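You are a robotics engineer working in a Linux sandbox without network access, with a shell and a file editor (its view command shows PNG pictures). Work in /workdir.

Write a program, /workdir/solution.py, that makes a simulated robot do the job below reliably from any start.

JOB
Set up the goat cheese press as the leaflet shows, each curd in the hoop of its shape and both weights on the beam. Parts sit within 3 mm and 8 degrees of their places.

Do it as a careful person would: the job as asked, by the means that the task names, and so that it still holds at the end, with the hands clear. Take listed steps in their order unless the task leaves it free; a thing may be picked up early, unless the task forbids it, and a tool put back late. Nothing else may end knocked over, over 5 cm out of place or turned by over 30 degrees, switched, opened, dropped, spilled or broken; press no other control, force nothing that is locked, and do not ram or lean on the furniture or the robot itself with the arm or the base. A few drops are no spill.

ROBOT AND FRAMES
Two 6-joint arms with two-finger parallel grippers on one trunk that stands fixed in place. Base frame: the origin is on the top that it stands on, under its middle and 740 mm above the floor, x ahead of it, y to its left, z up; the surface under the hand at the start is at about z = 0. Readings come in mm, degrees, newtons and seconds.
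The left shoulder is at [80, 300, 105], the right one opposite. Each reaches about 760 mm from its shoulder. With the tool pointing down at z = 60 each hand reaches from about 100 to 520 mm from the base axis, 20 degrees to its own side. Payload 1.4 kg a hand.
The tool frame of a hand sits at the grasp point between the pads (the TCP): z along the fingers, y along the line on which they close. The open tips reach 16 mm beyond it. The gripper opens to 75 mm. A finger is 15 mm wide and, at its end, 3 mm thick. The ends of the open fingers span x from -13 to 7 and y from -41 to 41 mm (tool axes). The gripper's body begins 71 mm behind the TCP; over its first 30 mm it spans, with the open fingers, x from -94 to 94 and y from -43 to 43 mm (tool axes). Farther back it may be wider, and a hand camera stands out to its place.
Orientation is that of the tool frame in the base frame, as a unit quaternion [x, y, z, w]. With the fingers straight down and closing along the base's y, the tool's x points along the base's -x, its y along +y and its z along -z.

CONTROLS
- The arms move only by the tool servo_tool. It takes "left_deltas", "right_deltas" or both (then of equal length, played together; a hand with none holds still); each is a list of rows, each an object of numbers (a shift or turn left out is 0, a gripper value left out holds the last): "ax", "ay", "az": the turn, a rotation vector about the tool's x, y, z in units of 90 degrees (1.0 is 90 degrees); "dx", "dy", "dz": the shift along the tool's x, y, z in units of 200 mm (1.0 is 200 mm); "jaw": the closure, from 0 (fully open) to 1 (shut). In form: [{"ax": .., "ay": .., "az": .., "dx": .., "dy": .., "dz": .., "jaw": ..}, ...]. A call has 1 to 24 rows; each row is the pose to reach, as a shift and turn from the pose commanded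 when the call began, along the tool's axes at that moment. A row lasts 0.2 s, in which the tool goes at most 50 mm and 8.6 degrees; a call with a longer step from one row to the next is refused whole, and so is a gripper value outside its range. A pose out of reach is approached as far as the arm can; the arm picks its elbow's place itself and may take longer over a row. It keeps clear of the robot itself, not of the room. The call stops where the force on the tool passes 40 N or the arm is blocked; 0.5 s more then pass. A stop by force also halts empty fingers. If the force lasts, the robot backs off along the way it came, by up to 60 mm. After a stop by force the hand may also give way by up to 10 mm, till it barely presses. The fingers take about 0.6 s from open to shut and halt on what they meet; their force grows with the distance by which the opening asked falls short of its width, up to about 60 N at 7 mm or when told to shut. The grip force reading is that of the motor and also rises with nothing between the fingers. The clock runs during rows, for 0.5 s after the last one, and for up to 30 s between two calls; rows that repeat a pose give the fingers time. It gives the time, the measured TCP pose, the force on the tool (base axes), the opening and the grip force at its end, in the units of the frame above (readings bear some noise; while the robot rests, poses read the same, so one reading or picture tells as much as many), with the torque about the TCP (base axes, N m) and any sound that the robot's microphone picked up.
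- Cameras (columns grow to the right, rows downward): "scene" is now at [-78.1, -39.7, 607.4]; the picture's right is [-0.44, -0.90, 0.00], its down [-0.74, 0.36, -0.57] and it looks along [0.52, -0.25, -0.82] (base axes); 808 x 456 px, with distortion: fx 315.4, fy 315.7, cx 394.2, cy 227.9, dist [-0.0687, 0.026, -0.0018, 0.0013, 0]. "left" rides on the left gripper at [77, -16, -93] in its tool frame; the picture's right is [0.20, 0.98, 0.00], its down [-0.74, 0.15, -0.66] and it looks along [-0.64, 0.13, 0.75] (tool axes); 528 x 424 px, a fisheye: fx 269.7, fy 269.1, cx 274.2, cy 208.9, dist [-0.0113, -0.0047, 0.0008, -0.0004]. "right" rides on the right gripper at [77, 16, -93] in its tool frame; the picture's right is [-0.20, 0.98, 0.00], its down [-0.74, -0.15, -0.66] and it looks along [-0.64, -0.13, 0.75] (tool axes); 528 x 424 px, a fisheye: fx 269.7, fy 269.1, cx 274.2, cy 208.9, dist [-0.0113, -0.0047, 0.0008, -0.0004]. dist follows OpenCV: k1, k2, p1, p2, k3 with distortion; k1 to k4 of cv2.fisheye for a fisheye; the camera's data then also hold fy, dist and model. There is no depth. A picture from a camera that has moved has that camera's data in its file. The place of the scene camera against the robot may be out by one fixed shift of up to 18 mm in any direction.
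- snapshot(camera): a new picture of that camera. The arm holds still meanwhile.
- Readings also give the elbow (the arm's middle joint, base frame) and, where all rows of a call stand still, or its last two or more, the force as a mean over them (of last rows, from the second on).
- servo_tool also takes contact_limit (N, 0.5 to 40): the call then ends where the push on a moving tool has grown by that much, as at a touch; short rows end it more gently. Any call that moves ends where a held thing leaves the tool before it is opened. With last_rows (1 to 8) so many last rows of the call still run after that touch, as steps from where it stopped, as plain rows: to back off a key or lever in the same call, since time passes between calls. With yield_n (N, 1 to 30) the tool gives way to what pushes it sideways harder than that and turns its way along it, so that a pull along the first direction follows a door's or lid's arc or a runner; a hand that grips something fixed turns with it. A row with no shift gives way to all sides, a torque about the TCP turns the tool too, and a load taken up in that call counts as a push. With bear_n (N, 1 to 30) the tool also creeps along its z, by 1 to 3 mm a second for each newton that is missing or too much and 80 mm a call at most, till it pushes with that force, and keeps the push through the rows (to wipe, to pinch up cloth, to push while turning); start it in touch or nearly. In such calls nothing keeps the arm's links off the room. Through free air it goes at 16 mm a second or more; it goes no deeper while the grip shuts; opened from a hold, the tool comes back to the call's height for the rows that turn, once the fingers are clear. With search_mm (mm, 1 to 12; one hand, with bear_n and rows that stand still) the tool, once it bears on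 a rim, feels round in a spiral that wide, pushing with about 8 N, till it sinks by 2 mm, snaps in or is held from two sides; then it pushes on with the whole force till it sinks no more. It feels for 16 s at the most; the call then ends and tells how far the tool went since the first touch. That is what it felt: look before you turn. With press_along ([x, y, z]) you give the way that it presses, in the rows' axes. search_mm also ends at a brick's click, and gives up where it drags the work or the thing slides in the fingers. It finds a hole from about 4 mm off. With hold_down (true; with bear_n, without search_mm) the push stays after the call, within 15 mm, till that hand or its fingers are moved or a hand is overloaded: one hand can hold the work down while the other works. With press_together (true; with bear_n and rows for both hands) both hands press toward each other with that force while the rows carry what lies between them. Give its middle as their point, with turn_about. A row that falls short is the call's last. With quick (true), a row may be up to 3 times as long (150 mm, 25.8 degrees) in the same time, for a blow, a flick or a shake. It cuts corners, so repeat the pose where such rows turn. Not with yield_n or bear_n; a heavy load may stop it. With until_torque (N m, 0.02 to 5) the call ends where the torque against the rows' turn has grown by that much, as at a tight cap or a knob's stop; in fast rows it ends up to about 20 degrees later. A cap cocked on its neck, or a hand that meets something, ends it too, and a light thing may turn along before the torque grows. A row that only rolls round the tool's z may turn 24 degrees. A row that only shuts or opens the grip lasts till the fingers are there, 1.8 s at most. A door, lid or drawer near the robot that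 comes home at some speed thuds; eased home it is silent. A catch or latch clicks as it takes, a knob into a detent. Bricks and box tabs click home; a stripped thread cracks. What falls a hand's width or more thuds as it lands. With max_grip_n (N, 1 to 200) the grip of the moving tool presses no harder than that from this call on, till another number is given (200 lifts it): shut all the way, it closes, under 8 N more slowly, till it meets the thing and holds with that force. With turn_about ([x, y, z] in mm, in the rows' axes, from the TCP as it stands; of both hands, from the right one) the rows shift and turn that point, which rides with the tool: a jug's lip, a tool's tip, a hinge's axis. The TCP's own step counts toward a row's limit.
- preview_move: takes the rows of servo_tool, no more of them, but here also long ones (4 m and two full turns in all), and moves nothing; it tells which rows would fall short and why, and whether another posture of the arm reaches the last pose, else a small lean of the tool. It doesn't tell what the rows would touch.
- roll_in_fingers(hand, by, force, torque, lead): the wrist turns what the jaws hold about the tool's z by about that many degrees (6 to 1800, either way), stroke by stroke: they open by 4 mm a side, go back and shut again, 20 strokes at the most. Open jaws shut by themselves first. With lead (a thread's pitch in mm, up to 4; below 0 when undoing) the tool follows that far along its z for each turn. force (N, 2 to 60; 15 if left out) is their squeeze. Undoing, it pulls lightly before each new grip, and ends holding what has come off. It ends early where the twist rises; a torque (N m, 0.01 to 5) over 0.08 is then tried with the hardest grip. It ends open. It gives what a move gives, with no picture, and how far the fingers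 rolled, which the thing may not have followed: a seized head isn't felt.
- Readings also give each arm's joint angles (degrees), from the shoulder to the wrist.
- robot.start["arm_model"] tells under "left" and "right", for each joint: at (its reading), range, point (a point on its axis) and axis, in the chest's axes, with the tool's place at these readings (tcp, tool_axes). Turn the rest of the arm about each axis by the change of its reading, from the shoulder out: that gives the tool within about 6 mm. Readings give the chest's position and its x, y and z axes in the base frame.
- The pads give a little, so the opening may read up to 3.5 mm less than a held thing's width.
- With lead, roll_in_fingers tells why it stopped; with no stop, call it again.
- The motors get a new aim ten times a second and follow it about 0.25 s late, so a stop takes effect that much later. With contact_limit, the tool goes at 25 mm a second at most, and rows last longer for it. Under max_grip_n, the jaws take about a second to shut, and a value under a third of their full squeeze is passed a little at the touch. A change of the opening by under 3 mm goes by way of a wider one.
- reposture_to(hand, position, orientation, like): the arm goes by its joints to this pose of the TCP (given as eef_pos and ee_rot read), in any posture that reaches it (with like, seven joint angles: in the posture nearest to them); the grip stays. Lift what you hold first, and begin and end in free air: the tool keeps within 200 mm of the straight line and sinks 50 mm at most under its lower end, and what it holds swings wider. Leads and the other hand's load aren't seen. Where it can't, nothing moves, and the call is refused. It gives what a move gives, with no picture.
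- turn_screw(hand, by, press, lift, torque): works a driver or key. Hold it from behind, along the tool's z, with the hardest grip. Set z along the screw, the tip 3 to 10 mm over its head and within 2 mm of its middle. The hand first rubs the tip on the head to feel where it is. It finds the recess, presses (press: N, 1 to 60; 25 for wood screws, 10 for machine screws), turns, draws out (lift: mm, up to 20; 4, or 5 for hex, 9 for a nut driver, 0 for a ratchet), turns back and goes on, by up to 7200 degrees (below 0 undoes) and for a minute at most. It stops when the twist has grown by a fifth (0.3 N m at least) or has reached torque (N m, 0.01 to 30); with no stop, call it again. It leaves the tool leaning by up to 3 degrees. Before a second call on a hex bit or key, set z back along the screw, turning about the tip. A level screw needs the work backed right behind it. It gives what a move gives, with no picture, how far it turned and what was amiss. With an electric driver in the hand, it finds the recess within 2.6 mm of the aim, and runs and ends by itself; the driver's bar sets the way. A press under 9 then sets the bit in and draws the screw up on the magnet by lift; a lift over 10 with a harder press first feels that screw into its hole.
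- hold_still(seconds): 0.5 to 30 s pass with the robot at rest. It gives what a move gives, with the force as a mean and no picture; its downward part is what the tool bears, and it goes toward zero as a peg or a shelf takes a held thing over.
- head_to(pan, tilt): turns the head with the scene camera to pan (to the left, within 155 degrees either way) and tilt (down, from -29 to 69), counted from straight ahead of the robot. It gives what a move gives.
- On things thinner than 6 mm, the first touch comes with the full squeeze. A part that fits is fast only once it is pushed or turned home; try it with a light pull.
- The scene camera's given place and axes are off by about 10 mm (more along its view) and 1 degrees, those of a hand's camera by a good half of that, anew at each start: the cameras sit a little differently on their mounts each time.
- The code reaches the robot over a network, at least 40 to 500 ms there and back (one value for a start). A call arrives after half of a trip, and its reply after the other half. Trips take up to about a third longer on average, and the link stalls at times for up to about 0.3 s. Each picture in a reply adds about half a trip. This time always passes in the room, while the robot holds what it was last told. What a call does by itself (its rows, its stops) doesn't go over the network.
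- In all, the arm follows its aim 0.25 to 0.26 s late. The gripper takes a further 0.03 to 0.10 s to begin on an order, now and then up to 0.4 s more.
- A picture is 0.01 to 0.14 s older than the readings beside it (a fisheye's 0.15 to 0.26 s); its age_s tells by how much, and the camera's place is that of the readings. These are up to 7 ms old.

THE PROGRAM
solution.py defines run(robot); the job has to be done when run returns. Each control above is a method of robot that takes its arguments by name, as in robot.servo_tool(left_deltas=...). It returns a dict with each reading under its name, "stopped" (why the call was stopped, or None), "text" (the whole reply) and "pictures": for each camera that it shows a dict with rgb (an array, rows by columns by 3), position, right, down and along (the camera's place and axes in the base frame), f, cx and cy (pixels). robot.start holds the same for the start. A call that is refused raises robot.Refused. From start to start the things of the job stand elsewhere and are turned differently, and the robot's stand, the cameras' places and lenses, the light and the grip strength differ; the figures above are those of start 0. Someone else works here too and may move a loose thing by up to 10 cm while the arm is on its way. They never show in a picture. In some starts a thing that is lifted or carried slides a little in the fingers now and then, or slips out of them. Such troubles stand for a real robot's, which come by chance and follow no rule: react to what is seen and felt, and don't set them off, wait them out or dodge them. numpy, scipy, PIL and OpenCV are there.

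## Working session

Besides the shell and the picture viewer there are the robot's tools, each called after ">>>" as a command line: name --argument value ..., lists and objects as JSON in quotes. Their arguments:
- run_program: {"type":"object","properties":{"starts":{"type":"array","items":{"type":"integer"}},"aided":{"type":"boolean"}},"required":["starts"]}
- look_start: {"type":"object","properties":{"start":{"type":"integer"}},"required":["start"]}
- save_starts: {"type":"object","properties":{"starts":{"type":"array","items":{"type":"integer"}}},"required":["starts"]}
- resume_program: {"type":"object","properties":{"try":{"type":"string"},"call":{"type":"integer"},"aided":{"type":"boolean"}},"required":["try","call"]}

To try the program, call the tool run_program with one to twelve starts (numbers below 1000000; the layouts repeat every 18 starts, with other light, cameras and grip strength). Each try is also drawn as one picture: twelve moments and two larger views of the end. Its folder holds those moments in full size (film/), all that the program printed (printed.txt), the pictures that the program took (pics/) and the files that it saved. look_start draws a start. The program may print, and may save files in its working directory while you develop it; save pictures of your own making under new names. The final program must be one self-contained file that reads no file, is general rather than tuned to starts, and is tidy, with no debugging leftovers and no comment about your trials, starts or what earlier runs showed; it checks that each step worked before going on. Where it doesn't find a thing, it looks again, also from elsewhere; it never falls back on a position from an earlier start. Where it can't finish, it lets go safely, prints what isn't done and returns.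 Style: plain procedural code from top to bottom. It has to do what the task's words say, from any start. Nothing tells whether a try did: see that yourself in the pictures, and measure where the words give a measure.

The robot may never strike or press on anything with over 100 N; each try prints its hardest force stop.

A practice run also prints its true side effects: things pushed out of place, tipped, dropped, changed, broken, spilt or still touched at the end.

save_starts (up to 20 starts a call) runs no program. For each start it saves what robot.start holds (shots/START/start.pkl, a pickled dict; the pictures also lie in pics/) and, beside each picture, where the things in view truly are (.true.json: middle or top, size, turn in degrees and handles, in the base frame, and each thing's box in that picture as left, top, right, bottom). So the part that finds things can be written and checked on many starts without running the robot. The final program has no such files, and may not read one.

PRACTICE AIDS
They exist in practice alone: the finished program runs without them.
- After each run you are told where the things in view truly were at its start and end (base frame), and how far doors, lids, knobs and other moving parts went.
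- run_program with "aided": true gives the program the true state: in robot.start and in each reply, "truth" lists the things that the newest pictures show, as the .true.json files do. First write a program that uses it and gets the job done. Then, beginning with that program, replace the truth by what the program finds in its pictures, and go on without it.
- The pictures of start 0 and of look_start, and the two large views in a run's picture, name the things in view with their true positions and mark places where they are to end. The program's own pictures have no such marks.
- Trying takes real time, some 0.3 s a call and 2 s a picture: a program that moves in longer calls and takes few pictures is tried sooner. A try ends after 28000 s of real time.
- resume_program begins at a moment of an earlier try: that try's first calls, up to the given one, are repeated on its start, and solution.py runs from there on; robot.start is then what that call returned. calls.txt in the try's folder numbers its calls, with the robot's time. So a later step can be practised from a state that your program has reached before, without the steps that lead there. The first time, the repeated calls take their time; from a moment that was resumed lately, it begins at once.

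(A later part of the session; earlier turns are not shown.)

```bash
cd /workdir; ls; ls dev runs; cat dev/p1_geom.py
```

```text
dev
pics
runs
shots
solution.py
start0
v
dev:
__pycache__
ba.py
ba0.pkl
ba1.pkl
ba2.py
col.py
err.py
fing.py
kin.py
lib0.py
p1_geom.py
show.py
tri.py
vis0.py
vis1.py

runs:
002_start1
003_start0
004_start0
005_start1
005_start2
005_start3
"""Sets up the goat cheese press with the right arm.

The hand's readings are off by millimetres and degrees, so every picture of the hand camera is
matched against edge models of the parts. One Kalman filter holds the arm's calibration, the
poses of the parts and the pose of the part in the fingers. Lengths are in mm, angles in radians.
"""
import cv2
import numpy as np
from scipy.spatial import ConvexHull
from scipy.spatial.transform import Rotation

DEG = np.pi / 180
UP = np.array([0.0, 0.0, 1.0])
TOOL_DOWN = np.diag([-1.0, 1.0, -1.0])


# ---------------------------------------------------------------- poses

def turn(vector):
    return Rotation.from_rotvec(vector).as_matrix()


def turn_of(matrix):
    return Rotation.from_matrix(matrix).as_rotvec()


def pose(rotation, position):
    rotation, position = np.asarray(rotation, float), np.asarray(position, float)
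    out = np.zeros(np.broadcast_shapes(rotation.shape[:-2], position.shape[:-1]) + (4, 4))
    out[..., :3, :3], out[..., :3, 3], out[..., 3, 3] = rotation, position, 1
    return out


def upright(x, y, z, yaw=0.0):
    return pose(turn(UP * yaw), [x, y, z])


def inverse(T):
    back = np.swapaxes(T[..., :3, :3], -1, -2)
    return pose(back, -(back @ T[..., :3, 3:])[..., 0])


def carry(T, points):
    return points @ np.swapaxes(T[..., :3, :3], -1, -2) + T[..., None, :3, 3]


def nudge(step):
    """The pose of a six-vector (shift, turn)."""
    return pose(turn(step[..., 3:]), step[..., :3])


def step_of(T):
    return np.concatenate([T[..., :3, 3], turn_of(T[..., :3, :3])], -1)


def raised(T, height):
    return pose(T[:3, :3], T[:3, 3] + UP * height)


def yaw_of(T):
    return np.arctan2(T[1, 0] - T[0, 1], T[0, 0] + T[1, 1])


def tilt_of(T):
    return np.arccos(np.clip(T[2, 2], -1, 1))


def wrap(angle, period=2 * np.pi):
    return (angle + period / 2) % period - period / 2


def unit(vectors):
    return vectors / (np.linalg.norm(vectors, axis=-1, keepdims=True) + 1e-12)


def spread(shift, angle):
    """Six standard deviations from three in mm and three in degrees."""
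    return np.concatenate([np.broadcast_to(shift, 3), np.broadcast_to(angle, 3) * DEG])


# ---------------------------------------------------------------- models of the parts

# Outlines are (half length, half width, corner radius); a radius of None is an ellipse.
SHAPES = {'round': (28.55, 28.55, None), 'oval': (35.1, 22.6, None), 'square': (26.15, 26.15, 10.5)}
SYMMETRY = {'round': 0.0, 'oval': np.pi, 'square': np.pi / 2}
RING_PLACES = {'round': -78.0, 'oval': 1.1, 'square': 78.0}
SLAB_TOP, ROD_TOP, ROD_PLACE, PEG_PLACE = 22.0, 152.0, 140.0, 45.0
TRAY_FLOOR, BOARD_TOP = 4.0, 8.0

# Colours of top faces, as multiples of the table's colour.
WHITE, STEEL, CREAM = (2.3, 2.2, 2.1), (1.45, 1.4, 1.35), (2.3, 2.05, 1.6)
BLUE, WOOD, BROWN, BLACK = (0.75, 1.1, 1.75), (2.0, 1.45, 0.9), (1.2, 0.78, 0.58), (0.5, 0.48, 0.49)


def circle(radius):
    return (radius, radius, None)


def outline(shape, offset, counts):
    """Points and outward normals round a shape that has grown by offset."""
    a, b, r = shape
    if r is None:
        t = (np.arange(counts[0]) + 0.5) * 2 * np.pi / counts[0]
        a, b = a + offset, b + offset
        return np.c_[a * np.cos(t), b * np.sin(t)], unit(np.c_[b * np.cos(t), a * np.sin(t)])
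    r = max(r + offset, 0) if r else 0
    half = np.array([a, b]) + offset
    points, normals = [], []
    for side, corner in enumerate([(1, 1), (-1, 1), (-1, -1), (1, -1)]):
        out = np.array([np.cos(side * np.pi / 2), np.sin(side * np.pi / 2)])
        n = counts[1 - side % 2]
        along = ((np.arange(n) + 0.5) / n * 2 - 1) * (half[1 - side % 2] - r)
        points.append(out * half[side % 2] + np.outer(along, [-out[1], out[0]]))
        normals.append(np.tile(out, (n, 1)))
        if r:
            t = (side + (np.arange(counts[2]) + 0.5) / counts[2]) * np.pi / 2
            arc = np.c_[np.cos(t), np.sin(t)]
            points.append((half - r) * corner + r * arc)
            normals.append(arc)
    return np.vstack(points), np.vstack(normals)


def new_model(symmetry, mass, colour):
    return dict(rings=[], walls=[], solids=[], skin=[], symmetry=symmetry, mass=mass, colour=colour)


def add_edges(model, shape, counts, profile, centre=(0, 0), colour=None, skip=()):
    """Adds the edges of a profile of (offset, height) swept round a shape.

    The profile runs up the outside and then inward; its two ends only give directions."""
    colour = colour or model['colour']
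    profile = np.array(profile, float)
    faces = unit(np.diff(profile, axis=0))[:, ::-1] * [1, -1]
    for i in range(1, len(profile) - 1):
        offset, z = profile[i]
        if faces[i, 0] > 0.99 and profile[i + 1, 1] - z > 5 and shape[2] != 0:
            points, normals = outline(shape, offset, (72,) if shape[2] is None else (1, 1, 16))
            count = int(np.clip((profile[i + 1, 1] - z) // 5, 2, 14))
            heights = np.linspace(z, profile[i + 1, 1], count + 2)[1:-1]
            model['walls'].append((points + centre, normals, heights, colour))
        if i not in skip:
            points, normals = outline(shape, offset, counts)
            one = np.ones((len(points), 1))
            model['rings'].append(np.hstack([
                points + centre, z * one, normals[:, ::-1] * [-1, 1], 0 * one,
                normals * faces[i - 1, 0], faces[i - 1, 1] * one,
                normals * faces[i, 0], faces[i, 1] * one, one * colour]))


def add_solid(model, shape, offset, foot, top, centre=(0, 0), hole=None, colour=None):
    """Adds a prism, a little inside the true surface, that hides things and is in the hand's way."""
    def planes(grown):
        points, normals = outline(shape, grown, (24,) if shape[2] is None else (1, 1, 3))
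        return np.c_[normals, 0 * normals[:, 0], -((points + centre) * normals).sum(1)]
    model['solids'].append(dict(
        planes=np.vstack([planes(offset - 0.5), [0, 0, -1, foot + 0.3], [0, 0, 1, 0.3 - top]]),
        hole=None if hole is None else planes(hole + 0.5), colour=colour or model['colour']))
    counts = (16,) if shape[2] is None else (int(shape[0] // 5) + 1, int(shape[1] // 5) + 1, 1)
    points = outline(shape, offset, counts)[0] + centre
    model['skin'] += [np.c_[points, np.full(len(points), z)] for z in (foot, top)]


def finish(model, top_face, shade):
    """top_face is (shape, offset, height): the face by which the part is first found."""
    model['rings'], model['skin'] = np.vstack(model['rings']), np.vstack(model['skin'])
    model['height'] = model['skin'][:, 2].max()
    model['radius'] = np.hypot(*model['skin'][:, :2].T).max() + 2
    model['top_face'], model['shade'] = top_face, shade
    return model


def build_models():
    models = {}

    m, slab = new_model(np.pi, 2.2, WHITE), (157.8, 59.8, 0)
    add_edges(m, slab, (44, 18), [(-9, 1.5), (0, 1.5), (0, 21.8), (-9, 21.8)])
    add_solid(m, slab, 0, 1.5, 21.8)
    for at in [(ROD_PLACE, 0), (-ROD_PLACE, 0)]:
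        add_edges(m, circle(5), (10,), [(3, 25), (0, 25), (0, 148), (-1.9, ROD_TOP), (-5, ROD_TOP)],
                  at, STEEL, skip=(1, 2))
        add_edges(m, circle(8.7), (12,), [(-3, 22), (0, 22), (0, 25), (-3, 25)], at, STEEL, skip=(2,))
        add_solid(m, circle(5), 0, 22, ROD_TOP - 1, at, colour=STEEL)
    for at in [(90, 54.4), (-90, 54.4), (90, -54.4), (-90, -54.4), (124.7, 25), (-124.7, -25)]:
        add_edges(m, circle(2.9), (8,), [(-1, 22), (0, 22), (0, 28), (-1, 28)], at, STEEL, skip=(1, 2))
    models['base'] = finish(m, (slab, 0, 22), 'white')

    m, rim = new_model(np.pi, 0.2, WHITE), (121.0, 50.3, 13.2)
    add_edges(m, rim, (32, 12, 3), [(-9, 1.5), (0, 1.5), (0, 15), (-4, 15), (-4, 4.4), (-9, 4.4)])
    add_solid(m, rim, 0, 1.5, 15, hole=-4)
    add_solid(m, rim, 0, 1.5, TRAY_FLOOR)
    models['tray'] = finish(m, (rim, 0, 15), 'white')

    m, bar = new_model(np.pi, 0.17, WOOD), (158.0, 24.0, 0)
    add_edges(m, bar, (50, 8), [(-9, 1.2), (0, 1.2), (0, 16), (-9, 16)])
    add_solid(m, bar, 0, 1.2, 16)
    for side in (1, -1):
        add_edges(m, circle(5.6), (14,), [(3, 16), (0, 16), (0, 0)], (side * ROD_PLACE, 0))
        add_edges(m, circle(4.2), (10,), [(3, 16), (0, 16), (0, 37), (-2, 37)], (side * PEG_PLACE, 0), STEEL,
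                  skip=(2,))
        add_solid(m, circle(4.2), 0, 16, 40, (side * PEG_PLACE, 0), colour=STEEL)
    models['beam'] = finish(m, (bar, 0, 16), 'wood')

    m, plank = new_model(np.pi, 0.1, BROWN), (124.4, 42.0, 0)
    add_edges(m, plank, (30, 12), [(-9, 1.5), (0, 1.5), (0, BOARD_TOP), (-9, BOARD_TOP)])
    add_solid(m, plank, 0, 1.5, BOARD_TOP)
    models['board'] = finish(m, (plank, 0, BOARD_TOP), 'brown')

    m = new_model(0.0, 0.5, BLACK)
    add_edges(m, circle(27.35), (40,), [(-9, 1.3), (0, 1.3), (0, 29.8), (-9, 29.8)])
    add_edges(m, circle(7.2), (14,), [(3, 29.8), (0, 29.8), (0, 0)])
    add_solid(m, circle(27.35), 0, 1.3, 29.8)
    models['first weight'] = models['second weight'] = finish(m, (circle(27.35), 0, 25), 'black')

    for name, shape in SHAPES.items():
        counts = (40,) if shape[2] is None else (7, 7, 3)
        m = new_model(SYMMETRY[name], 0.04, BLUE)
        add_edges(m, shape, counts, [(-9, 1.4), (0, 1.4), (0, 7.2), (-4, 7.2), (-4, 13.6), (-5.2, 15), (-15, 15)])
        add_solid(m, shape, 0, 1.4, 7.2)
        add_solid(m, shape, -4, 7, 13.6)
        models[name + ' plate'] = finish(m, (shape, 0, 9), 'blue')

        m = new_model(SYMMETRY[name], 0.03, WHITE)
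        add_edges(m, shape, counts, [(-9, 0.7), (0, 0.7), (0, 50), (-2.4, 50), (-2.4, 0.7), (0, 0.7)], skip=(4,))
        add_solid(m, shape, 0, 0.7, 50, hole=-2.4)
        models[name + ' hoop'] = finish(m, (shape, -1.2, 50), 'rim')

        m = new_model(SYMMETRY[name], 0.06, CREAM)
        add_edges(m, shape, counts, [(-15, 3.3), (-4.3, 3.3), (-4.3, 26.9), (-6.8, 30), (-15, 30)])
        add_solid(m, shape, -4.3, 3.3, 26.9)
        add_solid(m, shape, -6.8, 0, 30)
        models[name + ' curd'] = finish(m, (shape, -4.3, 28), 'cream')

        m = new_model(SYMMETRY[name], 0.03, WOOD)
        add_edges(m, shape, counts, [(-15, 3), (-3.9, 3), (-3.9, 12.3), (-15, 12.3)])
        add_edges(m, circle(10.9), (20,), [(5, 12.3), (0, 12.3), (0, 40), (-5, 40)])
        add_solid(m, shape, -3.9, 3, 12.3)
        add_solid(m, circle(10.9), 0, 12, 40)
        models[name + ' follower'] = finish(m, (shape, -3.9, 12), 'wood')
    return models


MODELS = build_models()
NAMES = list(MODELS)

# The finger on the tool's +y side, with y counted from its pad: two convex pieces.
FINGER_PIECES = [
    np.array([(7, 0, 16.5), (7, 3, 16), (-5, 0, 16), (-5, 3, 15), (7, 7.5, -11), (7, 0, -11),
              (-30, 0, -11), (-30, 4, -11)], float),
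    np.array([(7, 7.5, -11), (7, 0, -11), (-30, 0, -11), (-30, 4, -11), (7, 25.5, -52), (7, 26, -66),
              (7, 0, -66), (-62, 0, -48), (-62, 20, -60), (-62, 0, -66)], float)]
FINGER_PLANES = [ConvexHull(piece).equations for piece in FINGER_PIECES]
# Stretches of its outline that the hand camera sees, as (from, to, number of points).
FINGER_EDGES = [((6.9, 3.8, 10.4), (7.1, 6.8, -7.3), 8), ((7.1, 9.2, -15.5), (7.1, 22.2, -46.5), 14),
                ((6.9, 1.7, 16.4), (6.9, 1.7, 16.4), 1), ((4.0, 0.3, 16.4), (-2.5, -0.1, 15.4), 3),
                ((-6.5, -0.1, 13.1), (-32.6, 1.2, -15.4), 16)]


def gripper_model(opening):
    """The fingers and their rail as solids, a little too large, for hiding edges."""
    solids = []
    for side in (1, -1):
        for planes in FINGER_PLANES:
            planes = planes * [1, side, 1, 1]
            planes[:, 3] -= planes[:, 1] * side * opening / 2 + 1.2
            solids.append(dict(planes=planes, hole=None, colour=BLACK))
    rail = [(1, 0, 0, -12), (-1, 0, 0, -94), (0, 1, 0, -70), (0, -1, 0, -70), (0, 0, 1, 60), (0, 0, -1, -200)]
    solids.append(dict(planes=np.array(rail, float), hole=None, colour=BLACK))
    return dict(solids=solids, radius=400, height=0)


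def gripper_balls(opening):
    """Balls (x, y, z, radius) in the tool frame that stand for the hand when ways are planned."""
    finger = [(5, 1.5, 14.5, 1.8), (-3, 1.5, 14, 1.8), (5, 2, 7, 2.3), (-10, 2, 6, 2.3), (4, 3, -1, 3),
              (-17, 2, -2, 3), (3, 4, -10, 4), (-11, 3, -10, 4), (-25, 3, -11, 4), (1, 7, -21, 6),
              (-15, 5, -21, 6), (-33, 4, -22, 6), (0, 11, -32, 7), (-14, 9, -32, 7), (-28, 7, -32, 7),
              (-42, 6, -33, 7), (0, 15, -42, 7), (-14, 13, -43, 8), (-30, 10, -44, 9), (-49, 9, -44, 9),
              (0, 18.5, -52, 7), (0, 19, -62, 7), (-14, 17, -58, 9), (-30, 16, -60, 10), (-50, 15, -60, 11),
              (-5, 17, -74, 10), (-25, 17, -76, 10), (-50, 17, -76, 10), (-75, 17, -76, 11)]
    finger = np.array(finger, float) + [0, opening / 2, 0, 0]
    body = [(x, y, -86, 16) for x in (-80, -57, -33, -9) for y in (-32, -11, 11, 32)]
    motor = [(-44.5, 0, z, 33) for z in (-110, -135, -160)] + [(-95, 0, -166, 32)]
    camera = [(82, 17, -98, 19), (60, 13, -106, 11), (40, 10, -113, 10), (20, 7, -120, 10), (0, 4, -127, 10)]
    return np.vstack([finger, finger * [1, -1, 1, 1], body, motor, camera])


# ---------------------------------------------------------------- the arm

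CAL_SIZE = 22
# Joint offsets, sag of joints 2 to 5 per N m, the shift and turn of the foot and those of the hand.
CAL_MEAN = np.r_[np.zeros(6), np.array([0.05, 0.45, 0.45, 1.0]) * DEG, np.zeros(12)]
CAL_SPREAD = np.r_[np.array([2, 1, 1, 3, 2.5, 3, 0.15, 0.15, 0.3, 1]) * DEG,
                   spread(15, 0.6), spread(0.7, 0.4)]


def read_arm(start):
    """The sizes and ranges of the right arm."""
    given = start['arm_model']['right']
    points = np.array(given['point']) + start['chest position']
    at, axes = np.radians(given['at']), np.array(given['tool_axes'])
    out = np.array([np.cos(at[0]), np.sin(at[0]), 0])
    fore = points[4] - points[3]
    tcp = np.array(given['tcp']) + start['chest position']
    tool = np.array([(tcp - points[6]) @ axes[0], 0, (tcp - points[5]) @ axes[2]])
    return dict(foot=points[0] * [1, 1, 0], shoulder=((points[1] - points[0]) @ out, points[1, 2]),
                upper=np.linalg.norm(points[3] - points[1]), fore=np.linalg.norm(fore),
                crook=np.arctan2(fore @ out, fore[2]) - at[1] - at[3], tool=tool,
                link=np.linalg.norm(tcp - tool @ axes - points[4]),
                ranges=np.radians(given['range'])[[0, 1, 3, 4, 5, 6]])


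def forward(arm, q):
    """Tool poses of joint angles, with the places of shoulder, elbow, wrist joint and wrist."""
    q1, q2, q3, q4, q5, q6 = q.T
    out = np.stack([np.cos(q1), np.sin(q1), 0 * q1], -1)
    across = np.cross(UP, out)

    def pointing(pitch):
        return out * np.sin(pitch)[..., None] + UP * np.cos(pitch)[..., None]
    shoulder = arm['foot'] + out * arm['shoulder'][0] + UP * arm['shoulder'][1]
    elbow = shoulder + arm['upper'] * pointing(q2)
    joint = elbow + arm['fore'] * pointing(q2 + q3 + arm['crook'])
    link = pointing(q2 + q3 + q4)
    wrist = joint + arm['link'] * link
    z = link * np.sin(q5)[..., None] + across * np.cos(q5)[..., None]
    x0 = np.cross(across, link)
    x = x0 * np.cos(q6)[..., None] + np.cross(z, x0) * np.sin(q6)[..., None]
    axes = np.stack([x, np.cross(z, x), z], -1)
    return pose(axes, wrist + axes @ arm['tool']), np.stack([shoulder, elbow, joint, wrist], -2)


def joints_for(arm, T):
    """Joint angles of tool poses, and how far they keep from their ends (below 0: out of reach)."""
    x, z = T[..., :3, 0], T[..., :3, 2]
    wrist = T[..., :3, 3] - T[..., :3, :3] @ arm['tool'] - arm['foot']
    q1 = np.arctan2(wrist[..., 1], wrist[..., 0])
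    out = np.stack([np.cos(q1), np.sin(q1), 0 * q1], -1)
    across = np.cross(UP, out)
    q5 = np.arccos(np.clip((z * across).sum(-1), -1, 1))
    pitch = np.arctan2((z * out).sum(-1), z[..., 2]) % (2 * np.pi)
    x0 = out * np.cos(pitch)[..., None] - UP * np.sin(pitch)[..., None]
    q6 = np.arctan2((x * np.cross(z, x0)).sum(-1), (x * x0).sum(-1))
    r = (wrist * out).sum(-1) - arm['link'] * np.sin(pitch) - arm['shoulder'][0]
    h = wrist[..., 2] - arm['link'] * np.cos(pitch) - arm['shoulder'][1]
    a, b = arm['upper'], arm['fore']
    bend = np.arccos(np.clip((r * r + h * h - a * a - b * b) / (2 * a * b), -1, 1))
    q2 = np.arctan2(r, h) - np.arctan2(b * np.sin(bend), a + b * np.cos(bend))
    q3 = bend - arm['crook']
    q = np.stack([q1, q2, q3, pitch - q2 - q3, q5, q6], -1)
    room = np.minimum(q - arm['ranges'][:, 0], arm['ranges'][:, 1] - q).min(-1)
    return q, np.minimum(room, (bend - 12 * DEG) / 2)


def joint_errors(W, q, cal):
    """What the joints truly stand at, less their readings: fixed offsets and sag under weight."""
    T, places = forward(W['arm'], q)
    shoulder, elbow, joint, wrist = np.moveaxis(places, -2, 0)
    tcp = T[..., :3, 3]
    weights = [((shoulder + elbow) / 2, 1.2), ((elbow + joint) / 2, 1.0), (joint, 0.5),
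               ((wrist + tcp) / 2, 0.9), (tcp, W['load'])]
    across = np.stack([-np.sin(q[..., 0]), np.cos(q[..., 0]), 0 * q[..., 0]], -1)
    swing = np.cross(across, unit(wrist - joint))
    errors = cal[..., :6] + 0 * q
    for i, (at, axis, first) in enumerate([(shoulder, across, 0), (elbow, across, 1), (joint, across, 3),
                                           (wrist, swing, 3)]):
        torque = sum((np.cross(c - at, -UP) * axis).sum(-1) * mass for c, mass in weights[first:]) * 9.81e-3
        errors[..., 1 + i] += cal[..., 6 + i] * torque
    return errors


def calibrated(W, reading, cal):
    """The true tool pose that belongs to a read one."""
    q = joints_for(W['arm'], reading)[0]
    return nudge(cal[..., 10:16]) @ forward(W['arm'], q + joint_errors(W, q, cal))[0] @ nudge(cal[..., 16:22])


def calibration_slopes(W, reading, mount):
    """How a frame on the hand moves with each figure of the calibration."""
    steps = np.diag(CAL_SPREAD * 1e-3)
    here = calibrated(W, reading, W['cal']) @ mount
    return (step_of(inverse(here) @ calibrated(W, reading, W['cal'] + steps) @ mount) / steps.sum(1)[:, None]).T


def joints_to_read(W, T):
    """The joint readings at which the tool truly has the pose T, and their room."""
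    cal = W['cal']
    true, room = joints_for(W['arm'], inverse(nudge(cal[10:16])) @ T @ inverse(nudge(cal[16:22]) @ nudge(W['play'])))
    q = true - joint_errors(W, true - cal[:6], cal)
    ranges = W['arm']['ranges']
    bend = np.minimum(q[..., 2], true[..., 2]) + W['arm']['crook']
    return q, np.minimum(np.minimum(q - ranges[:, 0], ranges[:, 1] - q).min(-1), (bend - 12 * DEG) / 2)


def tool_pose(W):
    return calibrated(W, W['reading'], W['cal']) @ nudge(W['play'])


def part_pose(W, name):
    """The pose of a part in the room; that of a held part is kept in the tool frame."""
    return tool_pose(W) @ W['poses'][name] if name == W['held'] else W['poses'][name]
```

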